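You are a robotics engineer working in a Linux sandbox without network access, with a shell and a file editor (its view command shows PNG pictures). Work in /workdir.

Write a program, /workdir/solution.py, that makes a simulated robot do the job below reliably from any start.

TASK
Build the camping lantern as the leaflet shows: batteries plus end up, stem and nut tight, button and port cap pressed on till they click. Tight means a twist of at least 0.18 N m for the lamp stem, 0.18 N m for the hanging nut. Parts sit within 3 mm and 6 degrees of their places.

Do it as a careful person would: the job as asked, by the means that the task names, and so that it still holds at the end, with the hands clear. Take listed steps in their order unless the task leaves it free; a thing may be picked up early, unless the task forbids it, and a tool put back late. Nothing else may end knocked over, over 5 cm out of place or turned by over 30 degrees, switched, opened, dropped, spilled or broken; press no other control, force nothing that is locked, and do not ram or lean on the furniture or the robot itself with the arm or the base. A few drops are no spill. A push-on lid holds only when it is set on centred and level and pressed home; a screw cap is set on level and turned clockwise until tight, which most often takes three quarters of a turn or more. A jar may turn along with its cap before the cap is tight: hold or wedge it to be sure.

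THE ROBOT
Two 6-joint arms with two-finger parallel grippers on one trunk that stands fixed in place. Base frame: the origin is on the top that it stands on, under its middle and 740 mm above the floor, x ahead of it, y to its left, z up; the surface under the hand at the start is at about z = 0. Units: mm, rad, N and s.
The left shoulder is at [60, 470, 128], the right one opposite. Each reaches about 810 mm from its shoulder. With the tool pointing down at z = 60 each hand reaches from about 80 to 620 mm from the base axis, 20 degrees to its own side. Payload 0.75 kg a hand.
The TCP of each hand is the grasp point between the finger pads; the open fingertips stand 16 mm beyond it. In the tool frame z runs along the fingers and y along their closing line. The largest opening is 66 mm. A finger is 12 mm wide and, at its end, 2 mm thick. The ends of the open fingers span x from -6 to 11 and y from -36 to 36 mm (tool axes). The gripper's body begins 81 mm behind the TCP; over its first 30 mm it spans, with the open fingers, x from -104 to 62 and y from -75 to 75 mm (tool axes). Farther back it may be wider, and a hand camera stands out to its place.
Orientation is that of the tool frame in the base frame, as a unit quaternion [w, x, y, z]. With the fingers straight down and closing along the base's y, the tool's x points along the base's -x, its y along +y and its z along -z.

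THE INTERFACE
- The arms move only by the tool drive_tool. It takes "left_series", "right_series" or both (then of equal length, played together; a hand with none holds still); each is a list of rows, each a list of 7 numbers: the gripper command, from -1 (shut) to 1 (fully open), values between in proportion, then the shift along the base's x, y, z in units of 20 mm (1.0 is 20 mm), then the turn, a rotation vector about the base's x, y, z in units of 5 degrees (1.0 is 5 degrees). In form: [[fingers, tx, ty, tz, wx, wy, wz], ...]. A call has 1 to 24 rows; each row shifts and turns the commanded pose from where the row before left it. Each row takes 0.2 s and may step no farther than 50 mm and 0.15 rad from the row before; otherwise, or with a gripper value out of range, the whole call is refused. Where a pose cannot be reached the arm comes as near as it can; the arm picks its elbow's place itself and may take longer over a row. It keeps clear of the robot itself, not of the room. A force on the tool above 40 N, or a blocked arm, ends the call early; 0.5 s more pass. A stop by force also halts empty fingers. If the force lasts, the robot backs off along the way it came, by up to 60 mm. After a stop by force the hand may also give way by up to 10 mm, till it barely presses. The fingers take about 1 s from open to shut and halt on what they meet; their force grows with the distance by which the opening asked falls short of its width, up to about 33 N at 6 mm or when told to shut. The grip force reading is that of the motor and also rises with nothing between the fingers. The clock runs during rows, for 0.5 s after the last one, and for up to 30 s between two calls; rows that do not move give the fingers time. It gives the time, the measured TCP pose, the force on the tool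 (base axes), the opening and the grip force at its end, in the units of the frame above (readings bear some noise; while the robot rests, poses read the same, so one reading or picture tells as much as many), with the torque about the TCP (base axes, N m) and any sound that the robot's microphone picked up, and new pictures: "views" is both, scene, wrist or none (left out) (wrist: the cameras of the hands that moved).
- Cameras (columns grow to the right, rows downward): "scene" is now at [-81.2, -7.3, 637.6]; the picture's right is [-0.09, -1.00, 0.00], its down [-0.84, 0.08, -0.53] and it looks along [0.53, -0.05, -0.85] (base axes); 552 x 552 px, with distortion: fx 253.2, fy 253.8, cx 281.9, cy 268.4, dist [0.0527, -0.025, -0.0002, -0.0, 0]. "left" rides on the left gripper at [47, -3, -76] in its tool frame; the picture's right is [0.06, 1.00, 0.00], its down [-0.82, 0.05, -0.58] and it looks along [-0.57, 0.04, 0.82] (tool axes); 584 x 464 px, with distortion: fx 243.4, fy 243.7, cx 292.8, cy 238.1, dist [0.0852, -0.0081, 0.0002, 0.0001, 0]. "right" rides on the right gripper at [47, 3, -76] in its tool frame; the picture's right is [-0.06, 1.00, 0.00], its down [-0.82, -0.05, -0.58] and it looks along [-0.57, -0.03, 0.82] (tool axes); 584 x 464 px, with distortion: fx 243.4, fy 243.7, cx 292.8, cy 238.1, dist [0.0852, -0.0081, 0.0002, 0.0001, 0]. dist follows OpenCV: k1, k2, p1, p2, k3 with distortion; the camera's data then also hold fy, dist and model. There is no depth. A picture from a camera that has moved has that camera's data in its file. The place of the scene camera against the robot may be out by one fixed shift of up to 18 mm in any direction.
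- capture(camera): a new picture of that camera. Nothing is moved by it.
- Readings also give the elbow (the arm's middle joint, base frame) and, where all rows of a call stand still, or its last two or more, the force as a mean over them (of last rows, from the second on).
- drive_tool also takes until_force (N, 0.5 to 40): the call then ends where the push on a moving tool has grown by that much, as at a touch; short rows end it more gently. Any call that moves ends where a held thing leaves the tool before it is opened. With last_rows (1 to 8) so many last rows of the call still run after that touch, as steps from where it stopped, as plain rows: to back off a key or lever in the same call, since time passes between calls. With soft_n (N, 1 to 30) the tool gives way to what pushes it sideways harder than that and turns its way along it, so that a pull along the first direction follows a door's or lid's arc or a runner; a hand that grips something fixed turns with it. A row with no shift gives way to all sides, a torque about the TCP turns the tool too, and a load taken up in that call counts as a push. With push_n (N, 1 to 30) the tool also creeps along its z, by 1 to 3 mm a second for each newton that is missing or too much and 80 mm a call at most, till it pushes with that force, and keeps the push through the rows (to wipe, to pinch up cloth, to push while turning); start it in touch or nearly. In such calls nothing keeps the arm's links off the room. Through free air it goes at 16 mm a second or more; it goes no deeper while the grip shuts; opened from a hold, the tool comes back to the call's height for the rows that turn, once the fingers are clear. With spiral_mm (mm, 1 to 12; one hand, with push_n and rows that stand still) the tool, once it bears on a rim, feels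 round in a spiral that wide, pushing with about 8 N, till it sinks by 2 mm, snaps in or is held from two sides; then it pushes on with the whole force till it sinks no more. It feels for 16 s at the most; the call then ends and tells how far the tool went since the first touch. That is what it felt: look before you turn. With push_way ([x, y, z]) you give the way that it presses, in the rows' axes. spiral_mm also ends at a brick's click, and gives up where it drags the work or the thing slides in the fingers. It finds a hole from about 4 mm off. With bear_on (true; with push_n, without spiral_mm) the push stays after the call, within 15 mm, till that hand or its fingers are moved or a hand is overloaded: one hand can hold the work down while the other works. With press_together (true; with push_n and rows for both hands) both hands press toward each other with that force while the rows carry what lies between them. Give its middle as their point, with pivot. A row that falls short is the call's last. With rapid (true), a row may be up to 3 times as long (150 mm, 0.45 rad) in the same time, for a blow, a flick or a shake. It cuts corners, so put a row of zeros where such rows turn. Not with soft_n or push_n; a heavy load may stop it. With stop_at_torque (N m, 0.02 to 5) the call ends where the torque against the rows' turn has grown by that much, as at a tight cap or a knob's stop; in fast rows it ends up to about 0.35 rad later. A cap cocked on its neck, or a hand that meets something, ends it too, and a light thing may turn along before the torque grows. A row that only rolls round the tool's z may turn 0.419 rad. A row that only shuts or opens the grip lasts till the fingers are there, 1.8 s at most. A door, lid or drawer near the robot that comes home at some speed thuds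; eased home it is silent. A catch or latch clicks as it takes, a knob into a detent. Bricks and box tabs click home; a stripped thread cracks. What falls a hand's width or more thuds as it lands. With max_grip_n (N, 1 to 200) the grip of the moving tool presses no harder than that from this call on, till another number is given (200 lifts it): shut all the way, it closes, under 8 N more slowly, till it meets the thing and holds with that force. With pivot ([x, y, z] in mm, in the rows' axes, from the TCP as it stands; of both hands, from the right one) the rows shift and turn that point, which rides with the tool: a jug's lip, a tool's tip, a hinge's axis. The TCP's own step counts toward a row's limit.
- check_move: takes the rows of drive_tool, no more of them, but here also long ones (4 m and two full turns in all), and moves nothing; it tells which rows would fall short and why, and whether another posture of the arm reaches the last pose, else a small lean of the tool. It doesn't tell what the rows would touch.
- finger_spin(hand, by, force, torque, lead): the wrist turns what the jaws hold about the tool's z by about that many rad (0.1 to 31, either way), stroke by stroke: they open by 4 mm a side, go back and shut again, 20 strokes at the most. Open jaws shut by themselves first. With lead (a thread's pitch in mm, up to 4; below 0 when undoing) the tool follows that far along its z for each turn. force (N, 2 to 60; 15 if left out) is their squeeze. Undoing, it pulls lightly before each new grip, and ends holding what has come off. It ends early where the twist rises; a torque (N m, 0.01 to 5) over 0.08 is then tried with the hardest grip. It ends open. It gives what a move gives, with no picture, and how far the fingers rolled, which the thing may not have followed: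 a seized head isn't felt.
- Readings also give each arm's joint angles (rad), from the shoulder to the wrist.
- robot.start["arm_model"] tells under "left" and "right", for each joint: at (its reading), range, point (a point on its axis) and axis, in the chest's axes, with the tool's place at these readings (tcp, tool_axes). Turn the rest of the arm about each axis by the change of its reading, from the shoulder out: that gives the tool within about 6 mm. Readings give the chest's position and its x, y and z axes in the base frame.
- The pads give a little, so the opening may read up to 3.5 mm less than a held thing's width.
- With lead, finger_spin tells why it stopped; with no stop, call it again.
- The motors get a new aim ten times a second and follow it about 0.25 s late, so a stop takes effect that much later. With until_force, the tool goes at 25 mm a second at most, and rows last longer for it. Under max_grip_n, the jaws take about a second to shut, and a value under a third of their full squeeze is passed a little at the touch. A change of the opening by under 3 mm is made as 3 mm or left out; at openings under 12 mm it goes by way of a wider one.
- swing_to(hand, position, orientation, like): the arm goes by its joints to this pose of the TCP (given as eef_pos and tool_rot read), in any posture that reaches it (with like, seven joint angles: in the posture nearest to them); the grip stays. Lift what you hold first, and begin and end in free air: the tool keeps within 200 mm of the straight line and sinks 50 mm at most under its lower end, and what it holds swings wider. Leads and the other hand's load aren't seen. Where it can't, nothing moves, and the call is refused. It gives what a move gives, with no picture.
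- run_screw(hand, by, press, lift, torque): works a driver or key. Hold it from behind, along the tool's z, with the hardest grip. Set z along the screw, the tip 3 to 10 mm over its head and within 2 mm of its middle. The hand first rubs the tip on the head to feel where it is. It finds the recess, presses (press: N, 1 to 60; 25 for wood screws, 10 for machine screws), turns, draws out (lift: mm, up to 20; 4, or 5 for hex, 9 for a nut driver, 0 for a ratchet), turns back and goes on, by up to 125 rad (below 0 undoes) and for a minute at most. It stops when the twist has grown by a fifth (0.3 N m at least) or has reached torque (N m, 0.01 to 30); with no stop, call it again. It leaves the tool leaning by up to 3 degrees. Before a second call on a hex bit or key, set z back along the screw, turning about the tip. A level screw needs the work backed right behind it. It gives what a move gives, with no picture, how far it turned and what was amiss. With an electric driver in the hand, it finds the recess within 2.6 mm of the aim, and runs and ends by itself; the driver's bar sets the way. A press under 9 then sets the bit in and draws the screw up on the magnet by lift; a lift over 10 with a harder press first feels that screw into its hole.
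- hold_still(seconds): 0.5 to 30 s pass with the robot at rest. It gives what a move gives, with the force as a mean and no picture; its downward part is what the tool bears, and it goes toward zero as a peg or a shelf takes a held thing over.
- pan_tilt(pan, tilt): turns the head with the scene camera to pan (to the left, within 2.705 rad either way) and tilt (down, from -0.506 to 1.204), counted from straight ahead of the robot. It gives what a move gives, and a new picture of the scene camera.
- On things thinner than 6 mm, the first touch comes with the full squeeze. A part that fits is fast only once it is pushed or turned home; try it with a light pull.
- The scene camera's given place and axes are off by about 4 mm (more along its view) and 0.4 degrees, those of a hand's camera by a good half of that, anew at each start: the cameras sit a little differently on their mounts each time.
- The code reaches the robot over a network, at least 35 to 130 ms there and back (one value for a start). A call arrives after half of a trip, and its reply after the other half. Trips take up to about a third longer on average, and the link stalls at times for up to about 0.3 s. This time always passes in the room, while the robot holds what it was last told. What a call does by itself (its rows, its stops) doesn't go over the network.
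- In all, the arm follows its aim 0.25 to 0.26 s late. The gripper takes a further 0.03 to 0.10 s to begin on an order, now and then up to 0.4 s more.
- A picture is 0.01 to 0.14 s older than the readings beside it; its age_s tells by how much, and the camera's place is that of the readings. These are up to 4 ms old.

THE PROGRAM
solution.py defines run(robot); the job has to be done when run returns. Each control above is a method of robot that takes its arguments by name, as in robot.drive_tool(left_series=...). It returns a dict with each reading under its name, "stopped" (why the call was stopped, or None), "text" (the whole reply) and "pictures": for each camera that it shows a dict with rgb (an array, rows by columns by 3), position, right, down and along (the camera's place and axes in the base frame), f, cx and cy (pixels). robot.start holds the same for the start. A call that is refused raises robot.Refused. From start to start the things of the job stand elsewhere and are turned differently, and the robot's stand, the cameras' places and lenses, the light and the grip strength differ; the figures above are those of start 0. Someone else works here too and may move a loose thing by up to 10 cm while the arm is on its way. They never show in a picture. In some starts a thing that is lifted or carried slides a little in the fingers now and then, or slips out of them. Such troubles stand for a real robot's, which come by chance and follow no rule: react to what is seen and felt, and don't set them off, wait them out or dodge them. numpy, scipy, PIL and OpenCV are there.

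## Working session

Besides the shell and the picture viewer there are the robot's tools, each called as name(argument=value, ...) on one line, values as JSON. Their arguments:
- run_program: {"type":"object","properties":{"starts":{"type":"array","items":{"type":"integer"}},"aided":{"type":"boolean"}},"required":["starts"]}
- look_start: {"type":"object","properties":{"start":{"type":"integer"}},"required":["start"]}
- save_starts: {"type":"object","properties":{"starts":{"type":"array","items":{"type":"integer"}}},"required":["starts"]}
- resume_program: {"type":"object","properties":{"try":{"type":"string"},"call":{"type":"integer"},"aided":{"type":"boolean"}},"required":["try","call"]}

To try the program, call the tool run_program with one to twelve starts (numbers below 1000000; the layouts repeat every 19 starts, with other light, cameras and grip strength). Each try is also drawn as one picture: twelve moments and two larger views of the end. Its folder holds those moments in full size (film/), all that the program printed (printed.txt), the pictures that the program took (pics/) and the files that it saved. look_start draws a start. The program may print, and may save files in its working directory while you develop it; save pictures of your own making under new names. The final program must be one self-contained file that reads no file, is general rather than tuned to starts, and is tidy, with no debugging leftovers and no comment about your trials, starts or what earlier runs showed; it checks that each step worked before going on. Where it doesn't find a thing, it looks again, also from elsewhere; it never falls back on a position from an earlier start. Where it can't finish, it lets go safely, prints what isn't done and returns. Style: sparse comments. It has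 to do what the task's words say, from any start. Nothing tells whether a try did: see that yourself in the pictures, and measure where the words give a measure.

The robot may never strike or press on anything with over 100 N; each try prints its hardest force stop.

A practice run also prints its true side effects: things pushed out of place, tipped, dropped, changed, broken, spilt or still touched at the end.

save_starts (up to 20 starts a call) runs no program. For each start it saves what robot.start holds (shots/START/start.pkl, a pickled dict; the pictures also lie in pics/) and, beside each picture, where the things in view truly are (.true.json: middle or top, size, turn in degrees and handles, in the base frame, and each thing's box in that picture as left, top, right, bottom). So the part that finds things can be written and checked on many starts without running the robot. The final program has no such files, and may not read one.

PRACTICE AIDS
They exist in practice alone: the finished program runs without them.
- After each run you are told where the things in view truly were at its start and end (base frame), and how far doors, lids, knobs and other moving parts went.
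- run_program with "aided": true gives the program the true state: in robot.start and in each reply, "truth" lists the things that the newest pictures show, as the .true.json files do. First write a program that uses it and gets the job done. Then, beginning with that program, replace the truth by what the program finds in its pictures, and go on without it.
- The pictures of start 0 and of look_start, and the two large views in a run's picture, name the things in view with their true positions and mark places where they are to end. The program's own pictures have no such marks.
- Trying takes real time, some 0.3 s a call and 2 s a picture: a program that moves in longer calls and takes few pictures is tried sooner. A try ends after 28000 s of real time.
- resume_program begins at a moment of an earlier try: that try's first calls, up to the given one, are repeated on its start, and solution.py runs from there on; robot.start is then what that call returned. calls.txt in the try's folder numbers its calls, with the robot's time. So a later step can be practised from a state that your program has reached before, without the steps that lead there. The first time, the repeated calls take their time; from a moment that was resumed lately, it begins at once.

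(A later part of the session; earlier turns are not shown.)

```bash
cd /workdir && wc -l src/*.py && cat solution.py
```

```text
  118 src/a_geom.py
  175 src/b_shapes.py
  145 src/c_vision.py
  278 src/d_world.py
  275 src/e_arm.py
  133 src/f_job.py
  158 src/g_skills.py
  249 src/h_build.py
 1531 total
import sys; sys.path.insert(0,'/workdir/dev')
from devjob import *
def main(j):
    j.wake()
    for a in j.arms: j.insist(j.calibrate,a); j.park(a)
    for t in j.steps():
        if t.kind in ('button','cap','battery'): continue
        if t.kind=='nut': break
        j.insist(j.install,t)
def run(robot): guarded(main,robot)
```

```bash
cd /workdir && cat src/a_geom.py src/b_shapes.py
```

```text
"""Builds the camping lantern with two arms, guided by the scene and hand cameras.

One Kalman filter holds the errors of the arms and cameras and the pose of every part; each picture
refines it by fitting the parts' outlines. Lengths are in mm, angles in rad.
"""
import copy
import itertools

import cv2
import numpy as np
from numpy.linalg import inv, norm
from scipy.spatial import cKDTree
from scipy.spatial.transform import Rotation

X, Y, Z = np.eye(3)
PI = np.pi
DEG = PI / 180


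class Trouble(Exception):
    """A step cannot be done as things stand."""


# ---------------------------------------------------------------- geometry

def rot(w):
    return cv2.Rodrigues(np.asarray(w, float))[0]


def rotvec(R):
    return Rotation.from_matrix(R).as_rotvec()


def frame(p=(0, 0, 0), R=np.eye(3)):
    T = np.eye(4)
    T[:3, :3], T[:3, 3] = R, p
    return T


def upright(x, y, z=0, yaw=0):
    return frame((x, y, z), rot(Z * yaw))


def shifted(T, d):
    return frame(T[:3, 3] + d, T[:3, :3])


def nudge(d):
    return frame(d[:3], rot(d[3:]))


def carry(T, points):
    return np.asarray(points, float) @ T[:3, :3].T + T[:3, 3]


def adjoint(T):
    R = T[:3, :3]
    return np.block([[R, np.cross(T[:3, 3], R.T).T], [np.zeros((3, 3)), R]])


def unit(v):
    return v / (norm(v, axis=-1, keepdims=True) + 1e-9)


def bearing(v):
    return np.arctan2(v[1], v[0])


def level(angle):
    return np.stack([np.cos(angle), np.sin(angle), 0 * angle], -1)


def wrap(angle):
    return (angle + PI) % (2 * PI) - PI


def lean(T):
    return np.arccos(np.clip(T[2, 2], -1, 1))


def heading(azimuth, pitch=0):
    """Tool axes: fingers down, camera looking towards azimuth, fingers swung that way by pitch."""
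    return rot(Z * azimuth) @ rot(-Y * pitch) @ np.diag([-1.0, 1, -1])


# ---------------------------------------------------------------- kinematics

FLANGE = np.array([[0, 0, 1.0], [0, 1, 0], [-1, 0, 0]])
UPPER_ARM, CRANK, FOREARM, HAND = 305.94, 0.1974, 300, 200
JOINT_MIN = np.array([-3.0, -1.75, 0.42, -2.6, 0.2, -2.95])
JOINT_MAX = np.array([3.0, 1.18, 2.8, 2.6, 2.15, 2.95])


def forward(shoulder, q):
    """The tool frame, and the axis and a point of each joint."""
    waist = rot(Z * q[0])
    elbow = shoulder + waist @ rot(Y * (q[1] + CRANK)) @ Z * UPPER_ARM
    fore = waist @ rot(Y * (q[1] + q[2] - PI / 2))
    wrist = elbow + fore[:, 0] * FOREARM
    bent = fore @ rot(X * q[3]) @ rot(Y * q[4])
    tool = frame(wrist + HAND * bent[:, 0], bent @ rot(X * q[5]) @ FLANGE)
    axes = np.array([Z, waist[:, 1], waist[:, 1], fore[:, 0], bent[:, 1], bent[:, 0]])
    return tool, axes, np.array([shoulder, shoulder, elbow, wrist, wrist, wrist])


def inverse(shoulder, T, strict=True):
    """Joint angles for a tool frame; if strict, None outside the comfortable range."""
    w = T[:3, 3] - HAND * T[:3, 2] - shoulder
    d = norm(w)
    rise = np.arccos(np.clip((UPPER_ARM ** 2 + d * d - FOREARM ** 2) / (2 * UPPER_ARM * d), -1, 1))
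    bend = np.arccos(np.clip((UPPER_ARM ** 2 + FOREARM ** 2 - d * d) / (2 * UPPER_ARM * FOREARM), -1, 1))
    q = [bearing(w), np.arccos(w[2] / d) - rise - CRANK, PI - bend + CRANK]
    L = (rot(Z * q[0]) @ rot(Y * (q[1] + q[2] - PI / 2))).T @ T[:3, :3] @ FLANGE.T
    q = np.array(q + [np.arctan2(L[1, 0], -L[2, 0]), np.arccos(np.clip(L[0, 0], -1, 1)),
                      np.arctan2(L[0, 1], L[0, 2])])
    return None if strict and ((q < JOINT_MIN) | (q > JOINT_MAX)).any() else q


# ---------------------------------------------------------------- shapes

def circle(r, z, x=0, y=0, n=None):
    """Points and tangents of a level circle; with a negative radius it runs clockwise."""
    n = n or max(48, int(2 * PI * abs(r)))
    a = np.arange(n) * 2 * PI / n
    return level(a) * r + (x, y, z), level(a + PI / 2)


def segment(a, b):
    a, b = np.array(a, float), np.array(b, float)
    f = np.arange(1.5, norm(b - a) - 1)[:, None]
    return a + f * unit(b - a), unit(b - a) + 0 * f


def corners(box):
    return np.array(list(itertools.product(*np.reshape(box, (3, 2)))), float)


def box_edges(box):
    return [segment(a, b) for a, b in itertools.combinations(corners(box), 2) if (a != b).sum() == 1]


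def turned(*profile, x=0, y=0):
    """The cones (x, y, r0, z0, r1, z1) of a solid of revolution given by points (r, z)."""
    return [(x, y, *a, *b) for a, b in zip(profile, profile[1:]) if b[1] > a[1]]


def grid(xs, ys, zs):
    return np.array(list(itertools.product(xs, ys, zs)), float)


def box_cloud(boxes):
    return np.vstack([grid(*[np.linspace(a, b, int(2 + (b - a) / 15)) for a, b in box]) for box in boxes])


class Shape:
    """Solids, the sharp edges that a camera sees on them, and points of known colour."""

    def __init__(self, cones=(), boxes=(), edges=(), skin=(), belly=None):
        self.cones = np.array(cones, float).reshape(-1, 6)
        self.boxes = np.array(boxes, float).reshape(-1, 3, 2)
        self.edge, self.tangent = map(np.vstack, zip(*edges))
        self.skin = dict(skin)
        self.belly = belly  # radius, height and half-axis of the bulge of a see-through thing
        cloud = [circle(np.interp(z, (z0, z1), (r0, r1)), z, x, y, int(4 + max(r0, r1) / 2))[0]
                 for x, y, r0, z0, r1, z1 in self.cones for z in np.linspace(z0, z1, int(2 + (z1 - z0) / 15))]
        self.cloud = np.vstack(cloud + [box_cloud([box]) for box in self.boxes])
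        self.middle = (self.cloud.min(0) + self.cloud.max(0)) / 2
        self.span = norm(self.cloud - self.middle, axis=1).max()
        self.radius, self.height = norm(self.cloud[:, :2], axis=1).max(), self.cloud[:, 2].max()

    def outline(self, eye, step):
        """Points and tangents of the edges and of the silhouette, about step apart."""
        keep = np.diff(np.arange(len(self.edge) + 1) // max(step, 1)) > 0
        points, tangents = [self.edge[keep]], [self.tangent[keep]]
        for x, y, r0, z0, r1, z1 in self.cones:
            slope, d = (r1 - r0) / (z1 - z0), eye - (x, y, z0)
            c = (r0 + slope * d[2]) / (norm(d[:2]) + 1e-6)
            n = int((z1 - z0) * norm(d[:2]) / norm(d) / step + 0.5)
            if abs(c) < 0.95 and n and not (self.belly and slope):
                for side in (1, -1):
                    out, h = level(bearing(d) + side * np.arccos(c)), (np.arange(n)[:, None] + 0.5) / n * (z1 - z0)
                    points.append((x, y, z0) + out * (r0 + slope * h) + Z * h)
                    tangents.append(side * unit(out * slope + Z) + 0 * h)
        if self.belly:
            r, z, half = self.belly
            d = (eye - Z * z) / (r, r, half)
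            across = unit(np.cross(d, Z + 1e-3 * X))
            axes = np.array([across, np.cross(unit(d), across), unit(d)]) * (r, r, half)
            p, t = circle(np.sqrt(max(1 - 1 / (d @ d), 0)), 1 / norm(d), n=int(2 * PI * r / step))
            keep = abs(p @ axes[:, 2]) < 0.6 * half
            points.append(p[keep] @ axes + Z * z)
            tangents.append(unit(t[keep] @ axes))
        return np.vstack(points), np.vstack(tangents)

    def hides(self, points, eye, margin):
        """Which points the solids, grown by margin, hide from the eye."""
        hidden = np.zeros(len(points), bool)
        if self.belly:
            return hidden
        p, d = points[:, None], (eye - points)[:, None] + 1e-6
        if len(self.boxes):
            a, b = (self.boxes[..., 0] - margin - p) / d, (self.boxes[..., 1] + margin - p) / d
            hidden |= (np.minimum(a, b).max(2).clip(0) < np.maximum(a, b).min(2).clip(max=1)).any(1)
        if len(self.cones):
            x, y, r0, z0, r1, z1 = self.cones.T
            a, b = (z0 - margin - p[..., 2]) / d[..., 2], (z1 + margin - p[..., 2]) / d[..., 2]
            first, last = np.minimum(a, b).clip(0), np.maximum(a, b).clip(max=1)
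            slope = (r1 - r0) / (z1 - z0)
            u, v, r, dr = p[..., 0] - x, p[..., 1] - y, r0 + margin + slope * (p[..., 2] - z0), slope * d[..., 2]
            A = d[..., 0] ** 2 + d[..., 1] ** 2 - dr ** 2
            B = u * d[..., 0] + v * d[..., 1] - r * dr
            s = np.array([first, last, np.clip(-B / A, first, last)])
            hidden |= ((first < last) & ((A * s * s + 2 * B * s + u * u + v * v - r * r).min(0) < 0)).any(1)
        return hidden


def hoops(*circles):
    return np.vstack([circle(r, z, n=16)[0] for r, z in circles])


def cylinder(r, h, colour):
    return Shape(turned((r, 0), (r, h)), edges=[circle(r, 0), circle(r, h)],
                 skin={colour: hoops((r, 0.3 * h), (r, 0.7 * h), (0.5 * r, h))})


DECK = 40
WELLS = 29 * level(np.arange(4) * PI / 2)[:, :2]
ROD_HOLES = 54.2 * level(np.arange(4) * PI / 2 + PI / 4)[:, :2]
PINS = {'button': (-18.5, -84.6), 'cap': (18.5, -84.6)}
SOCKETS = [(-56 - 42.7 * i, 0) for i in range(4)]
RACK_BOARD = (-204.5, 25, -25, 25, 0, 8)
LEAFLET = (0, 2, -211, 211, 0, 300)


def base_shape():
    rim, tangent = circle(63.8, DECK)
    free = (abs(rim[:, 0]) > 38) | (rim[:, 1] > 0)
    console = [(-37, -53), (-37, -103), (37, -103), (37, -53)]
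    edges = [(rim[free], tangent[free]), (rim[free] - Z * (DECK - 0.5), tangent[free])]
    edges += [segment((*a, z), (*b, z)) for a, b in zip(console, console[1:]) for z in (0.5, DECK)]
    edges += [segment((*a, 0.5), (*a, DECK)) for a in console[1:3]]
    edges += [circle(13.4, DECK, *w) for w in WELLS] + [circle(3.3, DECK, *h) for h in ROD_HOLES]
    top = np.vstack([hoops((48, DECK), (63.8, 20)), grid((-30, -8, 8, 30), (-66, -76, -97), [DECK])])
    return Shape(turned((63.8, 0.5), (63.8, DECK)) + turned((4, DECK), (4, 100)), [(-37, 37, -103, -50, 0.5, DECK)],
                 edges, {'green': top})


def rack_shape(filled=()):
    """The rack, with the stem and rods that stand at the filled places."""
    cones = [(x, y, 10, 8, 10, 35) for x, y in SOCKETS] + [(x, y, 3, 35, 3, 168) for x, y in filled if x]
    skin = {'brown': grid(np.linspace(-198, 18, 12), (-17, 17), [8])}
    if (0, 0) in filled:
        cones += turned((12.5, 8), (12.5, 88), (3, 88), (3, 144))
        skin['white'] = hoops((12.5, 20), (12.5, 45), (12.5, 70))
    return Shape(cones, [RACK_BOARD], box_edges(RACK_BOARD) + [circle(10, 35, *s) for s in SOCKETS], skin)


SHAPES = {
    'leaflet': Shape(boxes=[LEAFLET], edges=[segment((0, y, 0), (0, y, 150)) for y in (-211, 211)]
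                     + [segment((0, -211, 0), (0, 211, 0))],
                     skin={'grey': grid([0], np.linspace(-200, 200, 20), [10]),
                           'wood': grid([0], (-240, -225, 225, 240), np.linspace(5, 45, 5))}),
    'base': base_shape(),
    'hood': Shape(turned((64, 0), (64, 14), (22, 26), (22, 40)),
                  edges=[circle(64, 0), circle(64, 14), circle(22, 40), circle(4.5, 40)],
                  skin={'green': hoops((58, 16), (40, 21), (12, 40))}),
    'cover': Shape(turned((47.9, 0), (47.9, 27), (24.8, 27), (24.8, 45)),
                   edges=[circle(47.9, 0), circle(47.9, 27), circle(24.8, 45), circle(4.4, 45)],
                   skin={'green': hoops((48, 12), (40, 27), (15, 45))}),
    'reflector': Shape(turned((24, 0), (24, 6), (44.8, 6), (44.8, 9.2), (14.6, 9.2), (14.6, 23.4)),
                       edges=[circle(44.8, 9.2), circle(14.6, 23.4), circle(3.4, 23.4)],
                       skin={'grey': hoops((39, 9.2), (28, 9.2))}),
    'rack': rack_shape(),
    'stem': Shape(turned((12.5, 0), (12.5, 79.6), (2.8, 79.6), (2.8, 136)), edges=[circle(12.5, 79.6), circle(2.8, 136)],
                  skin={'white': hoops((12.5, 30), (12.5, 50), (12.5, 70), (8, 79.6))}),
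    'rod': Shape(turned((2.9, 0), (2.9, 160)), edges=[circle(2.9, 0), circle(2.9, 160)]),
    'diffuser': Shape(turned((18, 0), (18, 73.5)), edges=[circle(18, 0), circle(18, 73.5), circle(14, 73.5)],
                      skin={'white': hoops((18, 20), (18, 45), (18, 65), (16, 73.5))}),
    'battery': Shape(turned((13, 0), (13, 48)), edges=[circle(13, 0), circle(13, 48)],
                     skin={'blue': hoops((13, 16), (13, 28), (13, 40)), 'grey': hoops((8, 48))}),
    'seal': Shape(turned((30.2, 0), (30.2, 7.6)), edges=[circle(30.2, 0), circle(30.2, 7.6), circle(25.5, 7.6)],
                  skin={'red': hoops((27.8, 7.6), (30.2, 4))}),
    'button': cylinder(12.5, 15.5, 'yellow'),
    'nut': Shape(turned((9.2, 0), (9.2, 5.7), (16.4, 5.7), (16.4, 18.4), (12, 18.4), (12, 21.3)),
                 edges=[circle(9.2, 0), circle(16.4, 5.7), circle(16.4, 18.4), circle(12, 21.3)],
                 skin={'black': hoops((16.4, 9), (16.4, 15), (13, 5.7), (14, 18.4)), 'yellow': hoops((9.2, 2), (6.5, 0))}),
    'cap': cylinder(9, 13.5, 'black'),
    'globe': Shape(turned((28, 0), (28, 14), (38, 29), (43.6, 50), (38, 71), (28, 86), (28, 100)),
                   edges=[circle(28.1, 100), circle(-25, 100)], belly=(41.3, 50, 40),
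                   skin={'pale': hoops((36, 50), (30, 40), (30, 60))}),
}
```

```bash
cd /workdir && cat src/c_vision.py src/d_world.py
```

```text
# ---------------------------------------------------------------- pictures

def ramp(value, zero, one):
    return np.clip((value - zero) / (one - zero), 0, 1)


class View:
    """A picture with the camera that took it. Colours are judged against the wood of the table."""

    def __init__(self, picture, camera):
        self.camera, self.signed = camera, False
        self.f = np.array([picture['f'], picture.get('fy', picture['f'])])
        self.centre = np.array([picture['cx'], picture['cy']])
        self.dist = np.array(picture.get('dist', np.zeros(5)), float)
        self.rgb = cv2.GaussianBlur(picture['rgb'].astype(np.float32), (0, 0), 0.6)
        self.usable = np.zeros(self.rgb.shape[:2], np.uint8)
        self.usable[3:-3, 3:-3] = 1
        light = np.log(self.rgb + 8)
        warmth, tint = light[..., 0] - light[..., 2], light[..., 0] - light[..., 1]
        wood = (abs(warmth - 0.55) < 0.2) & (abs(tint - 0.22) < 0.1) & (self.rgb[..., 0] > 80)
        if wood.mean() > 0.04:
            camera.wood = np.median(self.rgb[wood], 0)
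        r, g, b = cv2.split(self.rgb * (WOOD / camera.wood).astype(np.float32))
        self.feature = cv2.merge([(r + g + b) / 3, 1.3 * (r - g), 1.3 * ((r + g) / 2 - b)])
        self.slope = [cv2.Sobel(self.feature, -1, 1 - i, i) / 8 for i in (0, 1)]
        blue, green = np.log((b + 8) / (r + 8)), np.log((g + 8) / (r + 8))
        bright = np.maximum(np.maximum(r, g), b)
        lit = ramp(bright, 25, 45)
        plain = lit * ramp(green, 0.2, 0.1) * ramp(blue, 0.35, 0.2)
        self.colour = {
            'green': lit * ramp(green, 0.1, 0.3) * ramp(green - blue, 0.1, 0.3),
            'blue': lit * ramp(blue, 0.2, 0.5) * ramp(blue - green, 0.05, 0.2),
            'red': lit * ramp(green, -0.4, -0.6),
            'yellow': ramp(bright, 50, 80) * ramp(green - blue, 0.7, 1.0),
            'brown': lit * ramp(blue, -0.72, -0.88) * ramp(green, -0.75, -0.6),
            'wood': lit * ramp(abs(blue + 0.58), 0.25, 0.15) * ramp(abs(green + 0.22), 0.15, 0.08),
            'black': ramp(bright, 100, 60) * ramp(green, 0.3, 0.15),
            'grey': plain * ramp(blue, -0.35, -0.2),
            'white': plain * ramp(blue, -0.48, -0.36) * ramp(bright, 70, 110)}
        wood = self.colour['wood'] * ramp(blue, -0.42, -0.52) + 1e-4
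        usual = cv2.blur(wood * blue.clip(-0.75, -0.5), (121, 121)) / cv2.blur(wood, (121, 121))
        self.colour['pale'] = plain * ramp(blue - usual, 0.04, 0.12) * ramp(blue, -0.1, -0.25)
        self.haze = np.log((np.minimum(np.minimum(r, g), b) + 20) / (bright + 20))

    def glassy(self):
        """The same view, in which edges are those of the haze that glass lays over what is behind it."""
        view = copy.copy(self)
        view.feature, view.signed = cv2.merge([300 * self.haze] * 3), True
        view.slope = [cv2.Sobel(view.feature, -1, 1 - i, i) / 8 for i in (0, 1)]
        return view

    def pixels(self, local):
        p = local[..., :2] / np.maximum(local[..., 2:], 1)
        rr = np.minimum((p * p).sum(-1, keepdims=True), 3)
        k1, k2, p1, p2, k3 = self.dist
        p = p * (1 + rr * (k1 + rr * (k2 + rr * k3))) + 2 * p[..., :1] * p[..., 1:] * (p1, p2) \
            + (rr + 2 * p * p) * (p2, p1)
        return p * self.f + self.centre

    def project(self, points):
        return self.pixels(carry(inv(self.camera.pose()), points))

    def on_plane(self, uv, z):
        """Where the rays through these pixels reach height z; nan if they don't."""
        K = np.array([[self.f[0], 0, self.centre[0]], [0, self.f[1], self.centre[1]], [0, 0, 1]])
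        p = cv2.undistortPoints(np.array(uv, float).reshape(-1, 1, 2), K, self.dist)[:, 0]
        T = self.camera.pose()
        d = np.c_[p, np.ones(len(p))] @ T[:3, :3].T
        s = (z - T[2, 3]) / d[:, 2:]
        return T[:3, 3] + d * np.where(s > 0, s, np.nan)

    def sample(self, image, uv):
        uv = np.atleast_2d(uv).astype(np.float32)
        uv = uv if uv.ndim == 3 else uv[None]
        return cv2.remap(image, uv[..., 0], uv[..., 1], cv2.INTER_LINEAR, borderMode=cv2.BORDER_CONSTANT)

    def shows(self, points):
        local = carry(inv(self.camera.pose()), points)
        u, v = self.pixels(local).round().astype(int).clip(0, np.array(self.usable.shape[::-1]) - 1).T
        return (local[:, 2] > 15) & (norm(local[:, :2], axis=1) < 1.6 * local[:, 2]) & (self.usable[v, u] > 0)

    def cover(self, points, grow, mask=None):
        """Rule out the part of the picture within the hull of these points."""
        local = carry(inv(self.camera.pose()), points)
        local = local[local[:, 2] > 5]
        if len(local) > 2:
            hull = cv2.convexHull(self.pixels(local).clip(-3000, 3000).round().astype(np.int32))
            mask = self.usable if mask is None else mask
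            cv2.fillConvexPoly(mask, hull, 0)
            cv2.polylines(mask, [hull], True, 0, 2 * grow + 1)

    def trace(self, points, tangents):
        """Pixels and pixel normals of a curve."""
        uv = self.project(points)
        d = unit(self.project(points + 0.1 * tangents) - uv)
        return uv, np.c_[d[:, 1], -d[:, 0]]

    def motion(self, points, normals):
        """How far each point's pixel moves along its normal for a twist of the points."""
        T = self.camera.pose()
        local = carry(inv(T), points)
        uv = self.pixels(local)
        d = np.array([((self.pixels(local + 0.01 * a) - uv) * normals).sum(1) for a in T[:3, :3]]).T / 0.01
        return np.c_[d, np.cross(points, d)]

    def contrast(self, step):
        return step[..., 0] if self.signed else norm(step, axis=2)

    def edges(self, uv, normals, reach, from_dark=False):
        """The best edge within reach along each normal, and a weight for it."""
        offsets = np.arange(-reach - 1.5, reach + 1.6, 0.5)
        line = uv[:, None] + normals[:, None] * offsets[:, None]
        along = normals[:, None, ::-1] * (1.2, -1.2)
        f = sum(self.sample(self.feature, line + k * along) for k in (-1, 0, 1)) / 3
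        step = (f[:, 4:] - f[:, :-4]) / 2
        g = step[..., 0] * (f[:, :-4, 0] < 80) if from_dark else self.contrast(step)
        mid, offsets = g[:, 1:-1].clip(0), offsets[3:-3]
        merit = (mid >= g[:, :-2]) * (mid > g[:, 2:]) * mid / (mid + 15) * np.exp(-0.8 * (offsets / reach) ** 2)
        i, j = np.arange(len(uv)), merit.argmax(1)
        a, b, c = g[i, j], g[i, j + 1], g[i, j + 2]
        found = offsets[j] + 0.25 * np.clip((a - c) / np.minimum(a - 2 * b + c, -1e-6), -1, 1)
        return uv + normals * found[:, None], (merit.max(1) > 0) * b * b / (b * b + 36)

    def match(self, uv, normals, skin, reach, stride):
        """The shift of an outline and its coloured points that suits the picture best, and its score."""
        best = np.zeros(2)
        uv, normals = uv[::1 + len(uv) // 120], normals[::1 + len(uv) // 120, None]
        for reach, stride in ((reach, stride), (stride, 0.5)):
            steps = np.arange(-(reach // stride), reach // stride + 1) * stride
            shifts = best + grid(steps, steps, [0])[:, :2]
            gu, gv = (self.sample(s, uv[:, None] + shifts) for s in self.slope)
            across = self.contrast(gu * normals[..., :1] + gv * normals[..., 1:])
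            along = abs(self.contrast(gu * normals[..., 1:] - gv * normals[..., :1]))
            sharp = np.maximum(across - along, 0)
            score = (sharp / (sharp + 5)).mean(0)
            if skin:
                score = (score + np.vstack([self.sample(self.colour[name], p[:, None] + shifts)
                                            for name, p in skin.items()]).mean(0)) / 2
            best = shifts[score.argmax()]
        return best, score.max()


WOOD = np.array([165.0, 131, 88])


# ---------------------------------------------------------------- estimation

ON_TABLE = np.array([1, 1, 0, 0, 0, 0.0])


class Filter:
    """Mean and covariance of all the small corrections."""

    def __init__(self):
        self.x, self.P = np.zeros(0), np.zeros((0, 0))

    def add(self, sigma):
        index = len(self.x) + np.arange(len(sigma))
        self.x, self.P = np.pad(self.x, (0, len(sigma))), np.pad(self.P, (0, len(sigma)))
        self.reset(index, sigma)
        return index

    def reset(self, index, sigma):
        self.x[index] = self.P[index] = self.P[:, index] = 0
        self.loosen(index, sigma)

    def loosen(self, index, sigma):
        self.P[index, index] += np.square(sigma)

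    def fade(self, index, sigma, keep):
        self.x[index] *= keep
        self.P[index] *= keep
        self.P[:, index] *= keep
        self.loosen(index, sigma * np.sqrt(1 - keep ** 2))

    def observe(self, H, miss, sigma):
        gain = self.P @ H / (H @ self.P @ H + sigma ** 2)
        self.x, self.P = self.x + gain * miss, self.P - np.outer(gain, H @ self.P)


class Node:
    """A frame that rides on a parent frame (or stands in the room), with an estimated correction."""

    def __init__(self, state, parent=None, local=np.eye(4), sigma=np.zeros(6)):
        self.state, self.index = state, state.add(sigma)
        self.put(parent, local, sigma)

    def put(self, parent, local, sigma, pivot=None):
        """Start afresh; sigma is along and about the parent's axes through the pivot."""
        self.parent, self.local = parent, local
        self.pivot = frame(local[:3, 3] if pivot is None else pivot)
        self.state.reset(self.index, sigma)

    def pass_to(self, parent, sigma, pivot=None):
        """Ride on another parent from now on, keeping what is known of the pose."""
        above, G = (parent.pose(), self.gain() - parent.gain()) if parent else (np.eye(4), self.gain())
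        self.parent, self.local = parent, inv(above) @ self.pose()
        self.pivot = frame(self.local[:3, 3] if pivot is None else pivot)
        J = np.eye(len(self.state.x))
        J[self.index] = inv(adjoint(above @ self.pivot)) @ G
        self.state.x[self.index], self.state.P = 0, J @ self.state.P @ J.T
        self.state.loosen(self.index, sigma)

    def pin(self, point, other, axis, value, sigma):
        """Learn how far along an axis of the other frame (or of the room) a point of this one lies."""
        T, G = (other.pose(), self.gain() - other.gain()) if other else (np.eye(4), self.gain())
        p, a = carry(self.pose(), point), T[:3, :3] @ axis
        self.state.observe(np.r_[a, np.cross(p, a)] @ G, value - a @ (p - T[:3, 3]), sigma)

    def relative(self):
        return self.pivot @ nudge(self.state.x[self.index]) @ shifted(self.local, -self.pivot[:3, 3])

    def pose(self):
        return self.parent.pose() @ self.relative() if self.parent else self.relative()

    def gain(self):
        """The twist of this frame for a change of each state."""
        G = self.parent.gain() if self.parent else np.zeros((6, len(self.state.x)))
        pivot = shifted(self.pivot, self.state.x[self.index[:3]])
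        G[:, self.index] += adjoint(self.parent.pose() @ pivot if self.parent else pivot)
        return G

    @property
    def at(self):
        return self.pose()[:3, 3]


class Camera(Node):
    wood = WOOD


class Thing(Node):
    def __init__(self, state, kind):
        super().__init__(state)
        self.kind, self.shape, self.found, self.fitted = kind, SHAPES[kind], False, False

    @property
    def known(self):
        return self.found and getattr(self.parent, 'known', True)

    @property
    def lies(self):
        return lean(self.pose()) > 50 * DEG

    @property
    def yaw(self):
        return bearing(self.pose()[:3, 2 if self.lies else 0])

    @property
    def middle(self):
        return carry(self.pose(), self.shape.middle)


def camera_frame(picture):
    u, _, vt = np.linalg.svd(np.array([picture['right'], picture['down'], picture['along']], float).T)
    return frame(picture['position'], u @ vt)


class World:
    """The things on the table, and how pictures tell where they are."""

    def __init__(self):
        self.state = Filter()
        self.things = []

    def add(self, kind):
        self.things.append(Thing(self.state, kind))
        return self.things[-1]

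    def visible(self, view, thing, T, local):
        """Which of the thing's own points the view shows when the thing is at T."""
        points, eye = carry(T, local), view.camera.at
        keep = view.shows(points) & ~thing.shape.hides(local, carry(inv(T), eye), -0.3)
        middle = carry(T, thing.shape.middle)
        for other in self.things:
            if other.known and other is not thing and keep.any():
                d = other.middle - eye
                aside = norm(d - unit(middle - eye) * np.clip(d @ unit(middle - eye), 0, norm(middle - eye)))
                if aside < other.shape.span + thing.shape.span:
                    back = inv(other.pose())
                    keep &= ~other.shape.hides(carry(back, points), carry(back, eye), -0.3)
        return keep

    def outline(self, view, thing, T):
        eye = carry(inv(T), view.camera.at)
        spacing = np.clip(thing.shape.span / 8, 1, 4 * norm(eye - thing.shape.middle) / view.f[0])
        points, tangents = thing.shape.outline(eye, spacing)
        keep = self.visible(view, thing, T, points)
        return points[keep], tangents[keep]

    def skin(self, view, thing, T):
        seen = {name: p[self.visible(view, thing, T, p)] for name, p in thing.shape.skin.items()}
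        return {name: view.project(carry(T, p)) for name, p in seen.items() if len(p)}

    def align(self, view, uv, normals, covariance, skin, reach):
        """The outline, shifted and scaled within what is in doubt so that it suits the picture best."""
        centre = uv.mean(0)
        swell = ((uv - centre) * normals).sum(1)
        doubt = min(2 * np.sqrt(swell @ covariance @ swell) / (swell @ swell), 0.08)
        n = min(int(doubt * abs(swell).mean() / 1.2), 3)
        tries = [centre + (uv - centre) * (1 + doubt * i / max(n, 1)) for i in range(-n, n + 1)]
        found = [view.match(p, normals, skin, reach, 1 + (reach > 12)) for p in tries]
        best = np.argmax([score for _, score in found])
        return tries[best] + found[best][0]

    def fit(self, view, thing, within=45):
        """Refine the estimate by the thing's outline. True if it is seen, False if not, None if out of sight."""
        state, start = self.state, self.state.x.copy()
        view = view.glassy() if thing.shape.belly else view
        G = thing.gain() - view.camera.gain()
        S = G @ state.P @ G.T
        for turn, reach in enumerate((5, 4, 3, 2.5, 2)):
            T = thing.pose()
            if turn in (0, 2):
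                local, tangents = self.outline(view, thing, T)
                if len(local) < 14:
                    state.x = start
                    return None
            uv, normals = view.trace(carry(T, local), tangents @ T[:3, :3].T)
            if turn == 0:
                J = view.motion(carry(T, local), normals)
                doubt = 3 * np.sqrt(((J @ S) * J).sum(1).max())
                if doubt > 4:
                    uv = self.align(view, uv, normals, J @ S @ J.T, self.skin(view, thing, T), min(doubt, within))
                reach = np.clip(doubt, 2.5, reach)
            target, weight = view.edges(uv, normals, reach)
            for _ in range(2):
                points = carry(thing.pose(), local)
                miss = ((target - view.project(points)) * normals).sum(1)
                spread = ((target - uv) * normals).sum(1) if turn == 0 else miss
                J = view.motion(points, normals)
                Jw = J.T * weight / (1 + (spread / (0.3 * reach)) ** 2) / 1.2 ** 2
                blend = inv(np.eye(6) + Jw @ J @ S)
                pull = blend @ Jw @ (miss + J @ G @ (state.x - start))
                state.x = start + state.P @ G.T @ pull
        thing.support = np.mean(weight * (abs(miss) < 1.2))
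        skin = self.skin(view, thing, thing.pose())
        colours = np.concatenate([view.sample(view.colour[name], p)[0] for name, p in skin.items()] + [[1]])
        thing.colour, thing.surprise = colours.mean(), pull @ S @ pull
        if thing.support < (0.3 if thing.shape.belly else 0.45) or thing.colour < 0.4 or thing.surprise > 40:
            state.x = start
            return False
        PG = state.P @ G.T
        state.P = state.P - PG @ blend @ Jw @ J @ PG.T
        state.P = (state.P + state.P.T) / 2
        return True

    def prospects(self, view, thing, rest):
        """Places on the table where the thing's colour shows and no other thing accounts for it."""
        colour, patch = next(iter(thing.shape.skin.items()))
        free = view.usable.copy()
        for other in self.things:
            if other.known and other is not thing and not other.shape.belly:
                view.cover(carry(other.pose(), other.shape.cloud), 1, free)
        spots = TABLE + Z * carry(rest, patch)[:, 2].mean()
        uv, shown = view.project(spots), view.shows(spots.reshape(-1, 3)).reshape(spots.shape[:2])
        amount, wood = (view.sample(view.colour[name] * free, uv) * shown for name in (colour, 'wood'))
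        if thing.kind == 'leaflet':
            amount = cv2.blur(amount * np.roll(wood, 4, 0), (106, 15))
            for side in (-70, 70):
                amount *= np.roll(cv2.blur(wood, (20, 10)), (-6, side), (0, 1))
        else:
            size = np.clip(thing.shape.span * 0.75, 6, 45) / 4
            amount = cv2.GaussianBlur(amount, (0, 0), size) - cv2.GaussianBlur(amount, (0, 0), 2.5 * size)
            table = cv2.convexHull(cv2.findNonZero((cv2.blur(wood, (9, 9)) > 0.5 * wood.max() - 0.01).astype(np.uint8)))
            amount *= cv2.fillConvexPoly(np.zeros_like(amount), table, 1)
        peak = (amount == cv2.dilate(amount, np.ones((7, 7)))) & (amount > 0.02)
        return spots[peak][np.argsort(-amount[peak])]

    def rate(self, view, thing, T):
        """How well the thing near T suits the picture, and the pose that suits best."""
        view = view.glassy() if thing.shape.belly else view
        local, tangents = self.outline(view, thing, T)
        skin = self.skin(view, thing, T)
        if len(local) < 14 or not skin or view.shows(carry(T, thing.shape.cloud)).mean() < 0.4:
            return 0, T
        middle = carry(T, [next(iter(thing.shape.skin.values())).mean(0)])
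        reach = 2 + min((6 + 0.3 * thing.shape.span) * view.f[0] / norm(middle - view.camera.at), 30)
        shift, score = view.match(*view.trace(carry(T, local), tangents @ T[:3, :3].T), skin, reach, max(1, reach // 10))
        if thing.kind != 'leaflet':
            hull = cv2.convexHull(view.project(carry(T, thing.shape.cloud)).astype(np.float32))[:, 0] + shift
            around = hull + 4 * unit(hull - hull.mean(0))
            score -= 0.5 * view.sample(view.colour[next(iter(thing.shape.skin))], around).mean()
        moved = view.on_plane(view.project(middle) + shift, middle[0, 2]) - middle
        return (score, shifted(T, moved[0])) if np.isfinite(moved).all() else (0, T)

    def search(self, view, thing, rests, near=None, within=np.inf):
        """Look for the thing on the table, resting in one of the given ways."""
        patch = next(iter(thing.shape.skin.values())).mean(0)
        spots = [p for p in self.prospects(view, thing, rests[0]) if near is None or norm((p - near)[:2]) < within]
        return self.choose(view, thing, [shifted(rest, (spot - carry(rest, patch)) * (1, 1, 0))
                                         for spot in spots[:5 if len(rests) > 1 else 12] for rest in rests],
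                           0.2 * (len(rests) > 1))

    def choose(self, view, thing, poses, turn):
        """Put the thing at the best of these poses, if the picture bears it out."""
        before = thing.parent, thing.local, thing.pivot, self.state.x.copy(), self.state.P.copy()
        for thing.score, T in sorted([self.rate(view, thing, T) for T in poses], key=lambda r: -r[0])[:3]:
            if thing.score > 0.4:
                thing.put(None, T, np.array([30, 30, 0, 0, 0, turn]), carry(T, thing.shape.middle))
                if self.fit(view, thing, within=3):
                    thing.found = True
                    return True
        thing.parent, thing.local, thing.pivot, self.state.x, self.state.P = before
        return False


TABLE = grid(np.arange(-140, 760, 4), np.arange(-680, 680, 4), [0]).reshape(-1, 340, 3)


def standing(kind):
    """The ways in which a thing of this kind can stand on the table."""
    if kind == 'leaflet':
        return [frame(R=rot(Z * yaw * DEG) @ rot(Y * 35 * DEG)) for yaw in range(-24, 25, 2)]
    return [upright(0, 0, 0, yaw * DEG)
            for yaw in range(0, 360, {'base': 15, 'rack': 8}.get(kind, 360))]


def lying(kind):
    r = SHAPES[kind].radius
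    return [frame(Z * r, rot(Z * yaw * DEG) @ rot(Y * PI / 2)) for yaw in range(0, 360, 20)]
```

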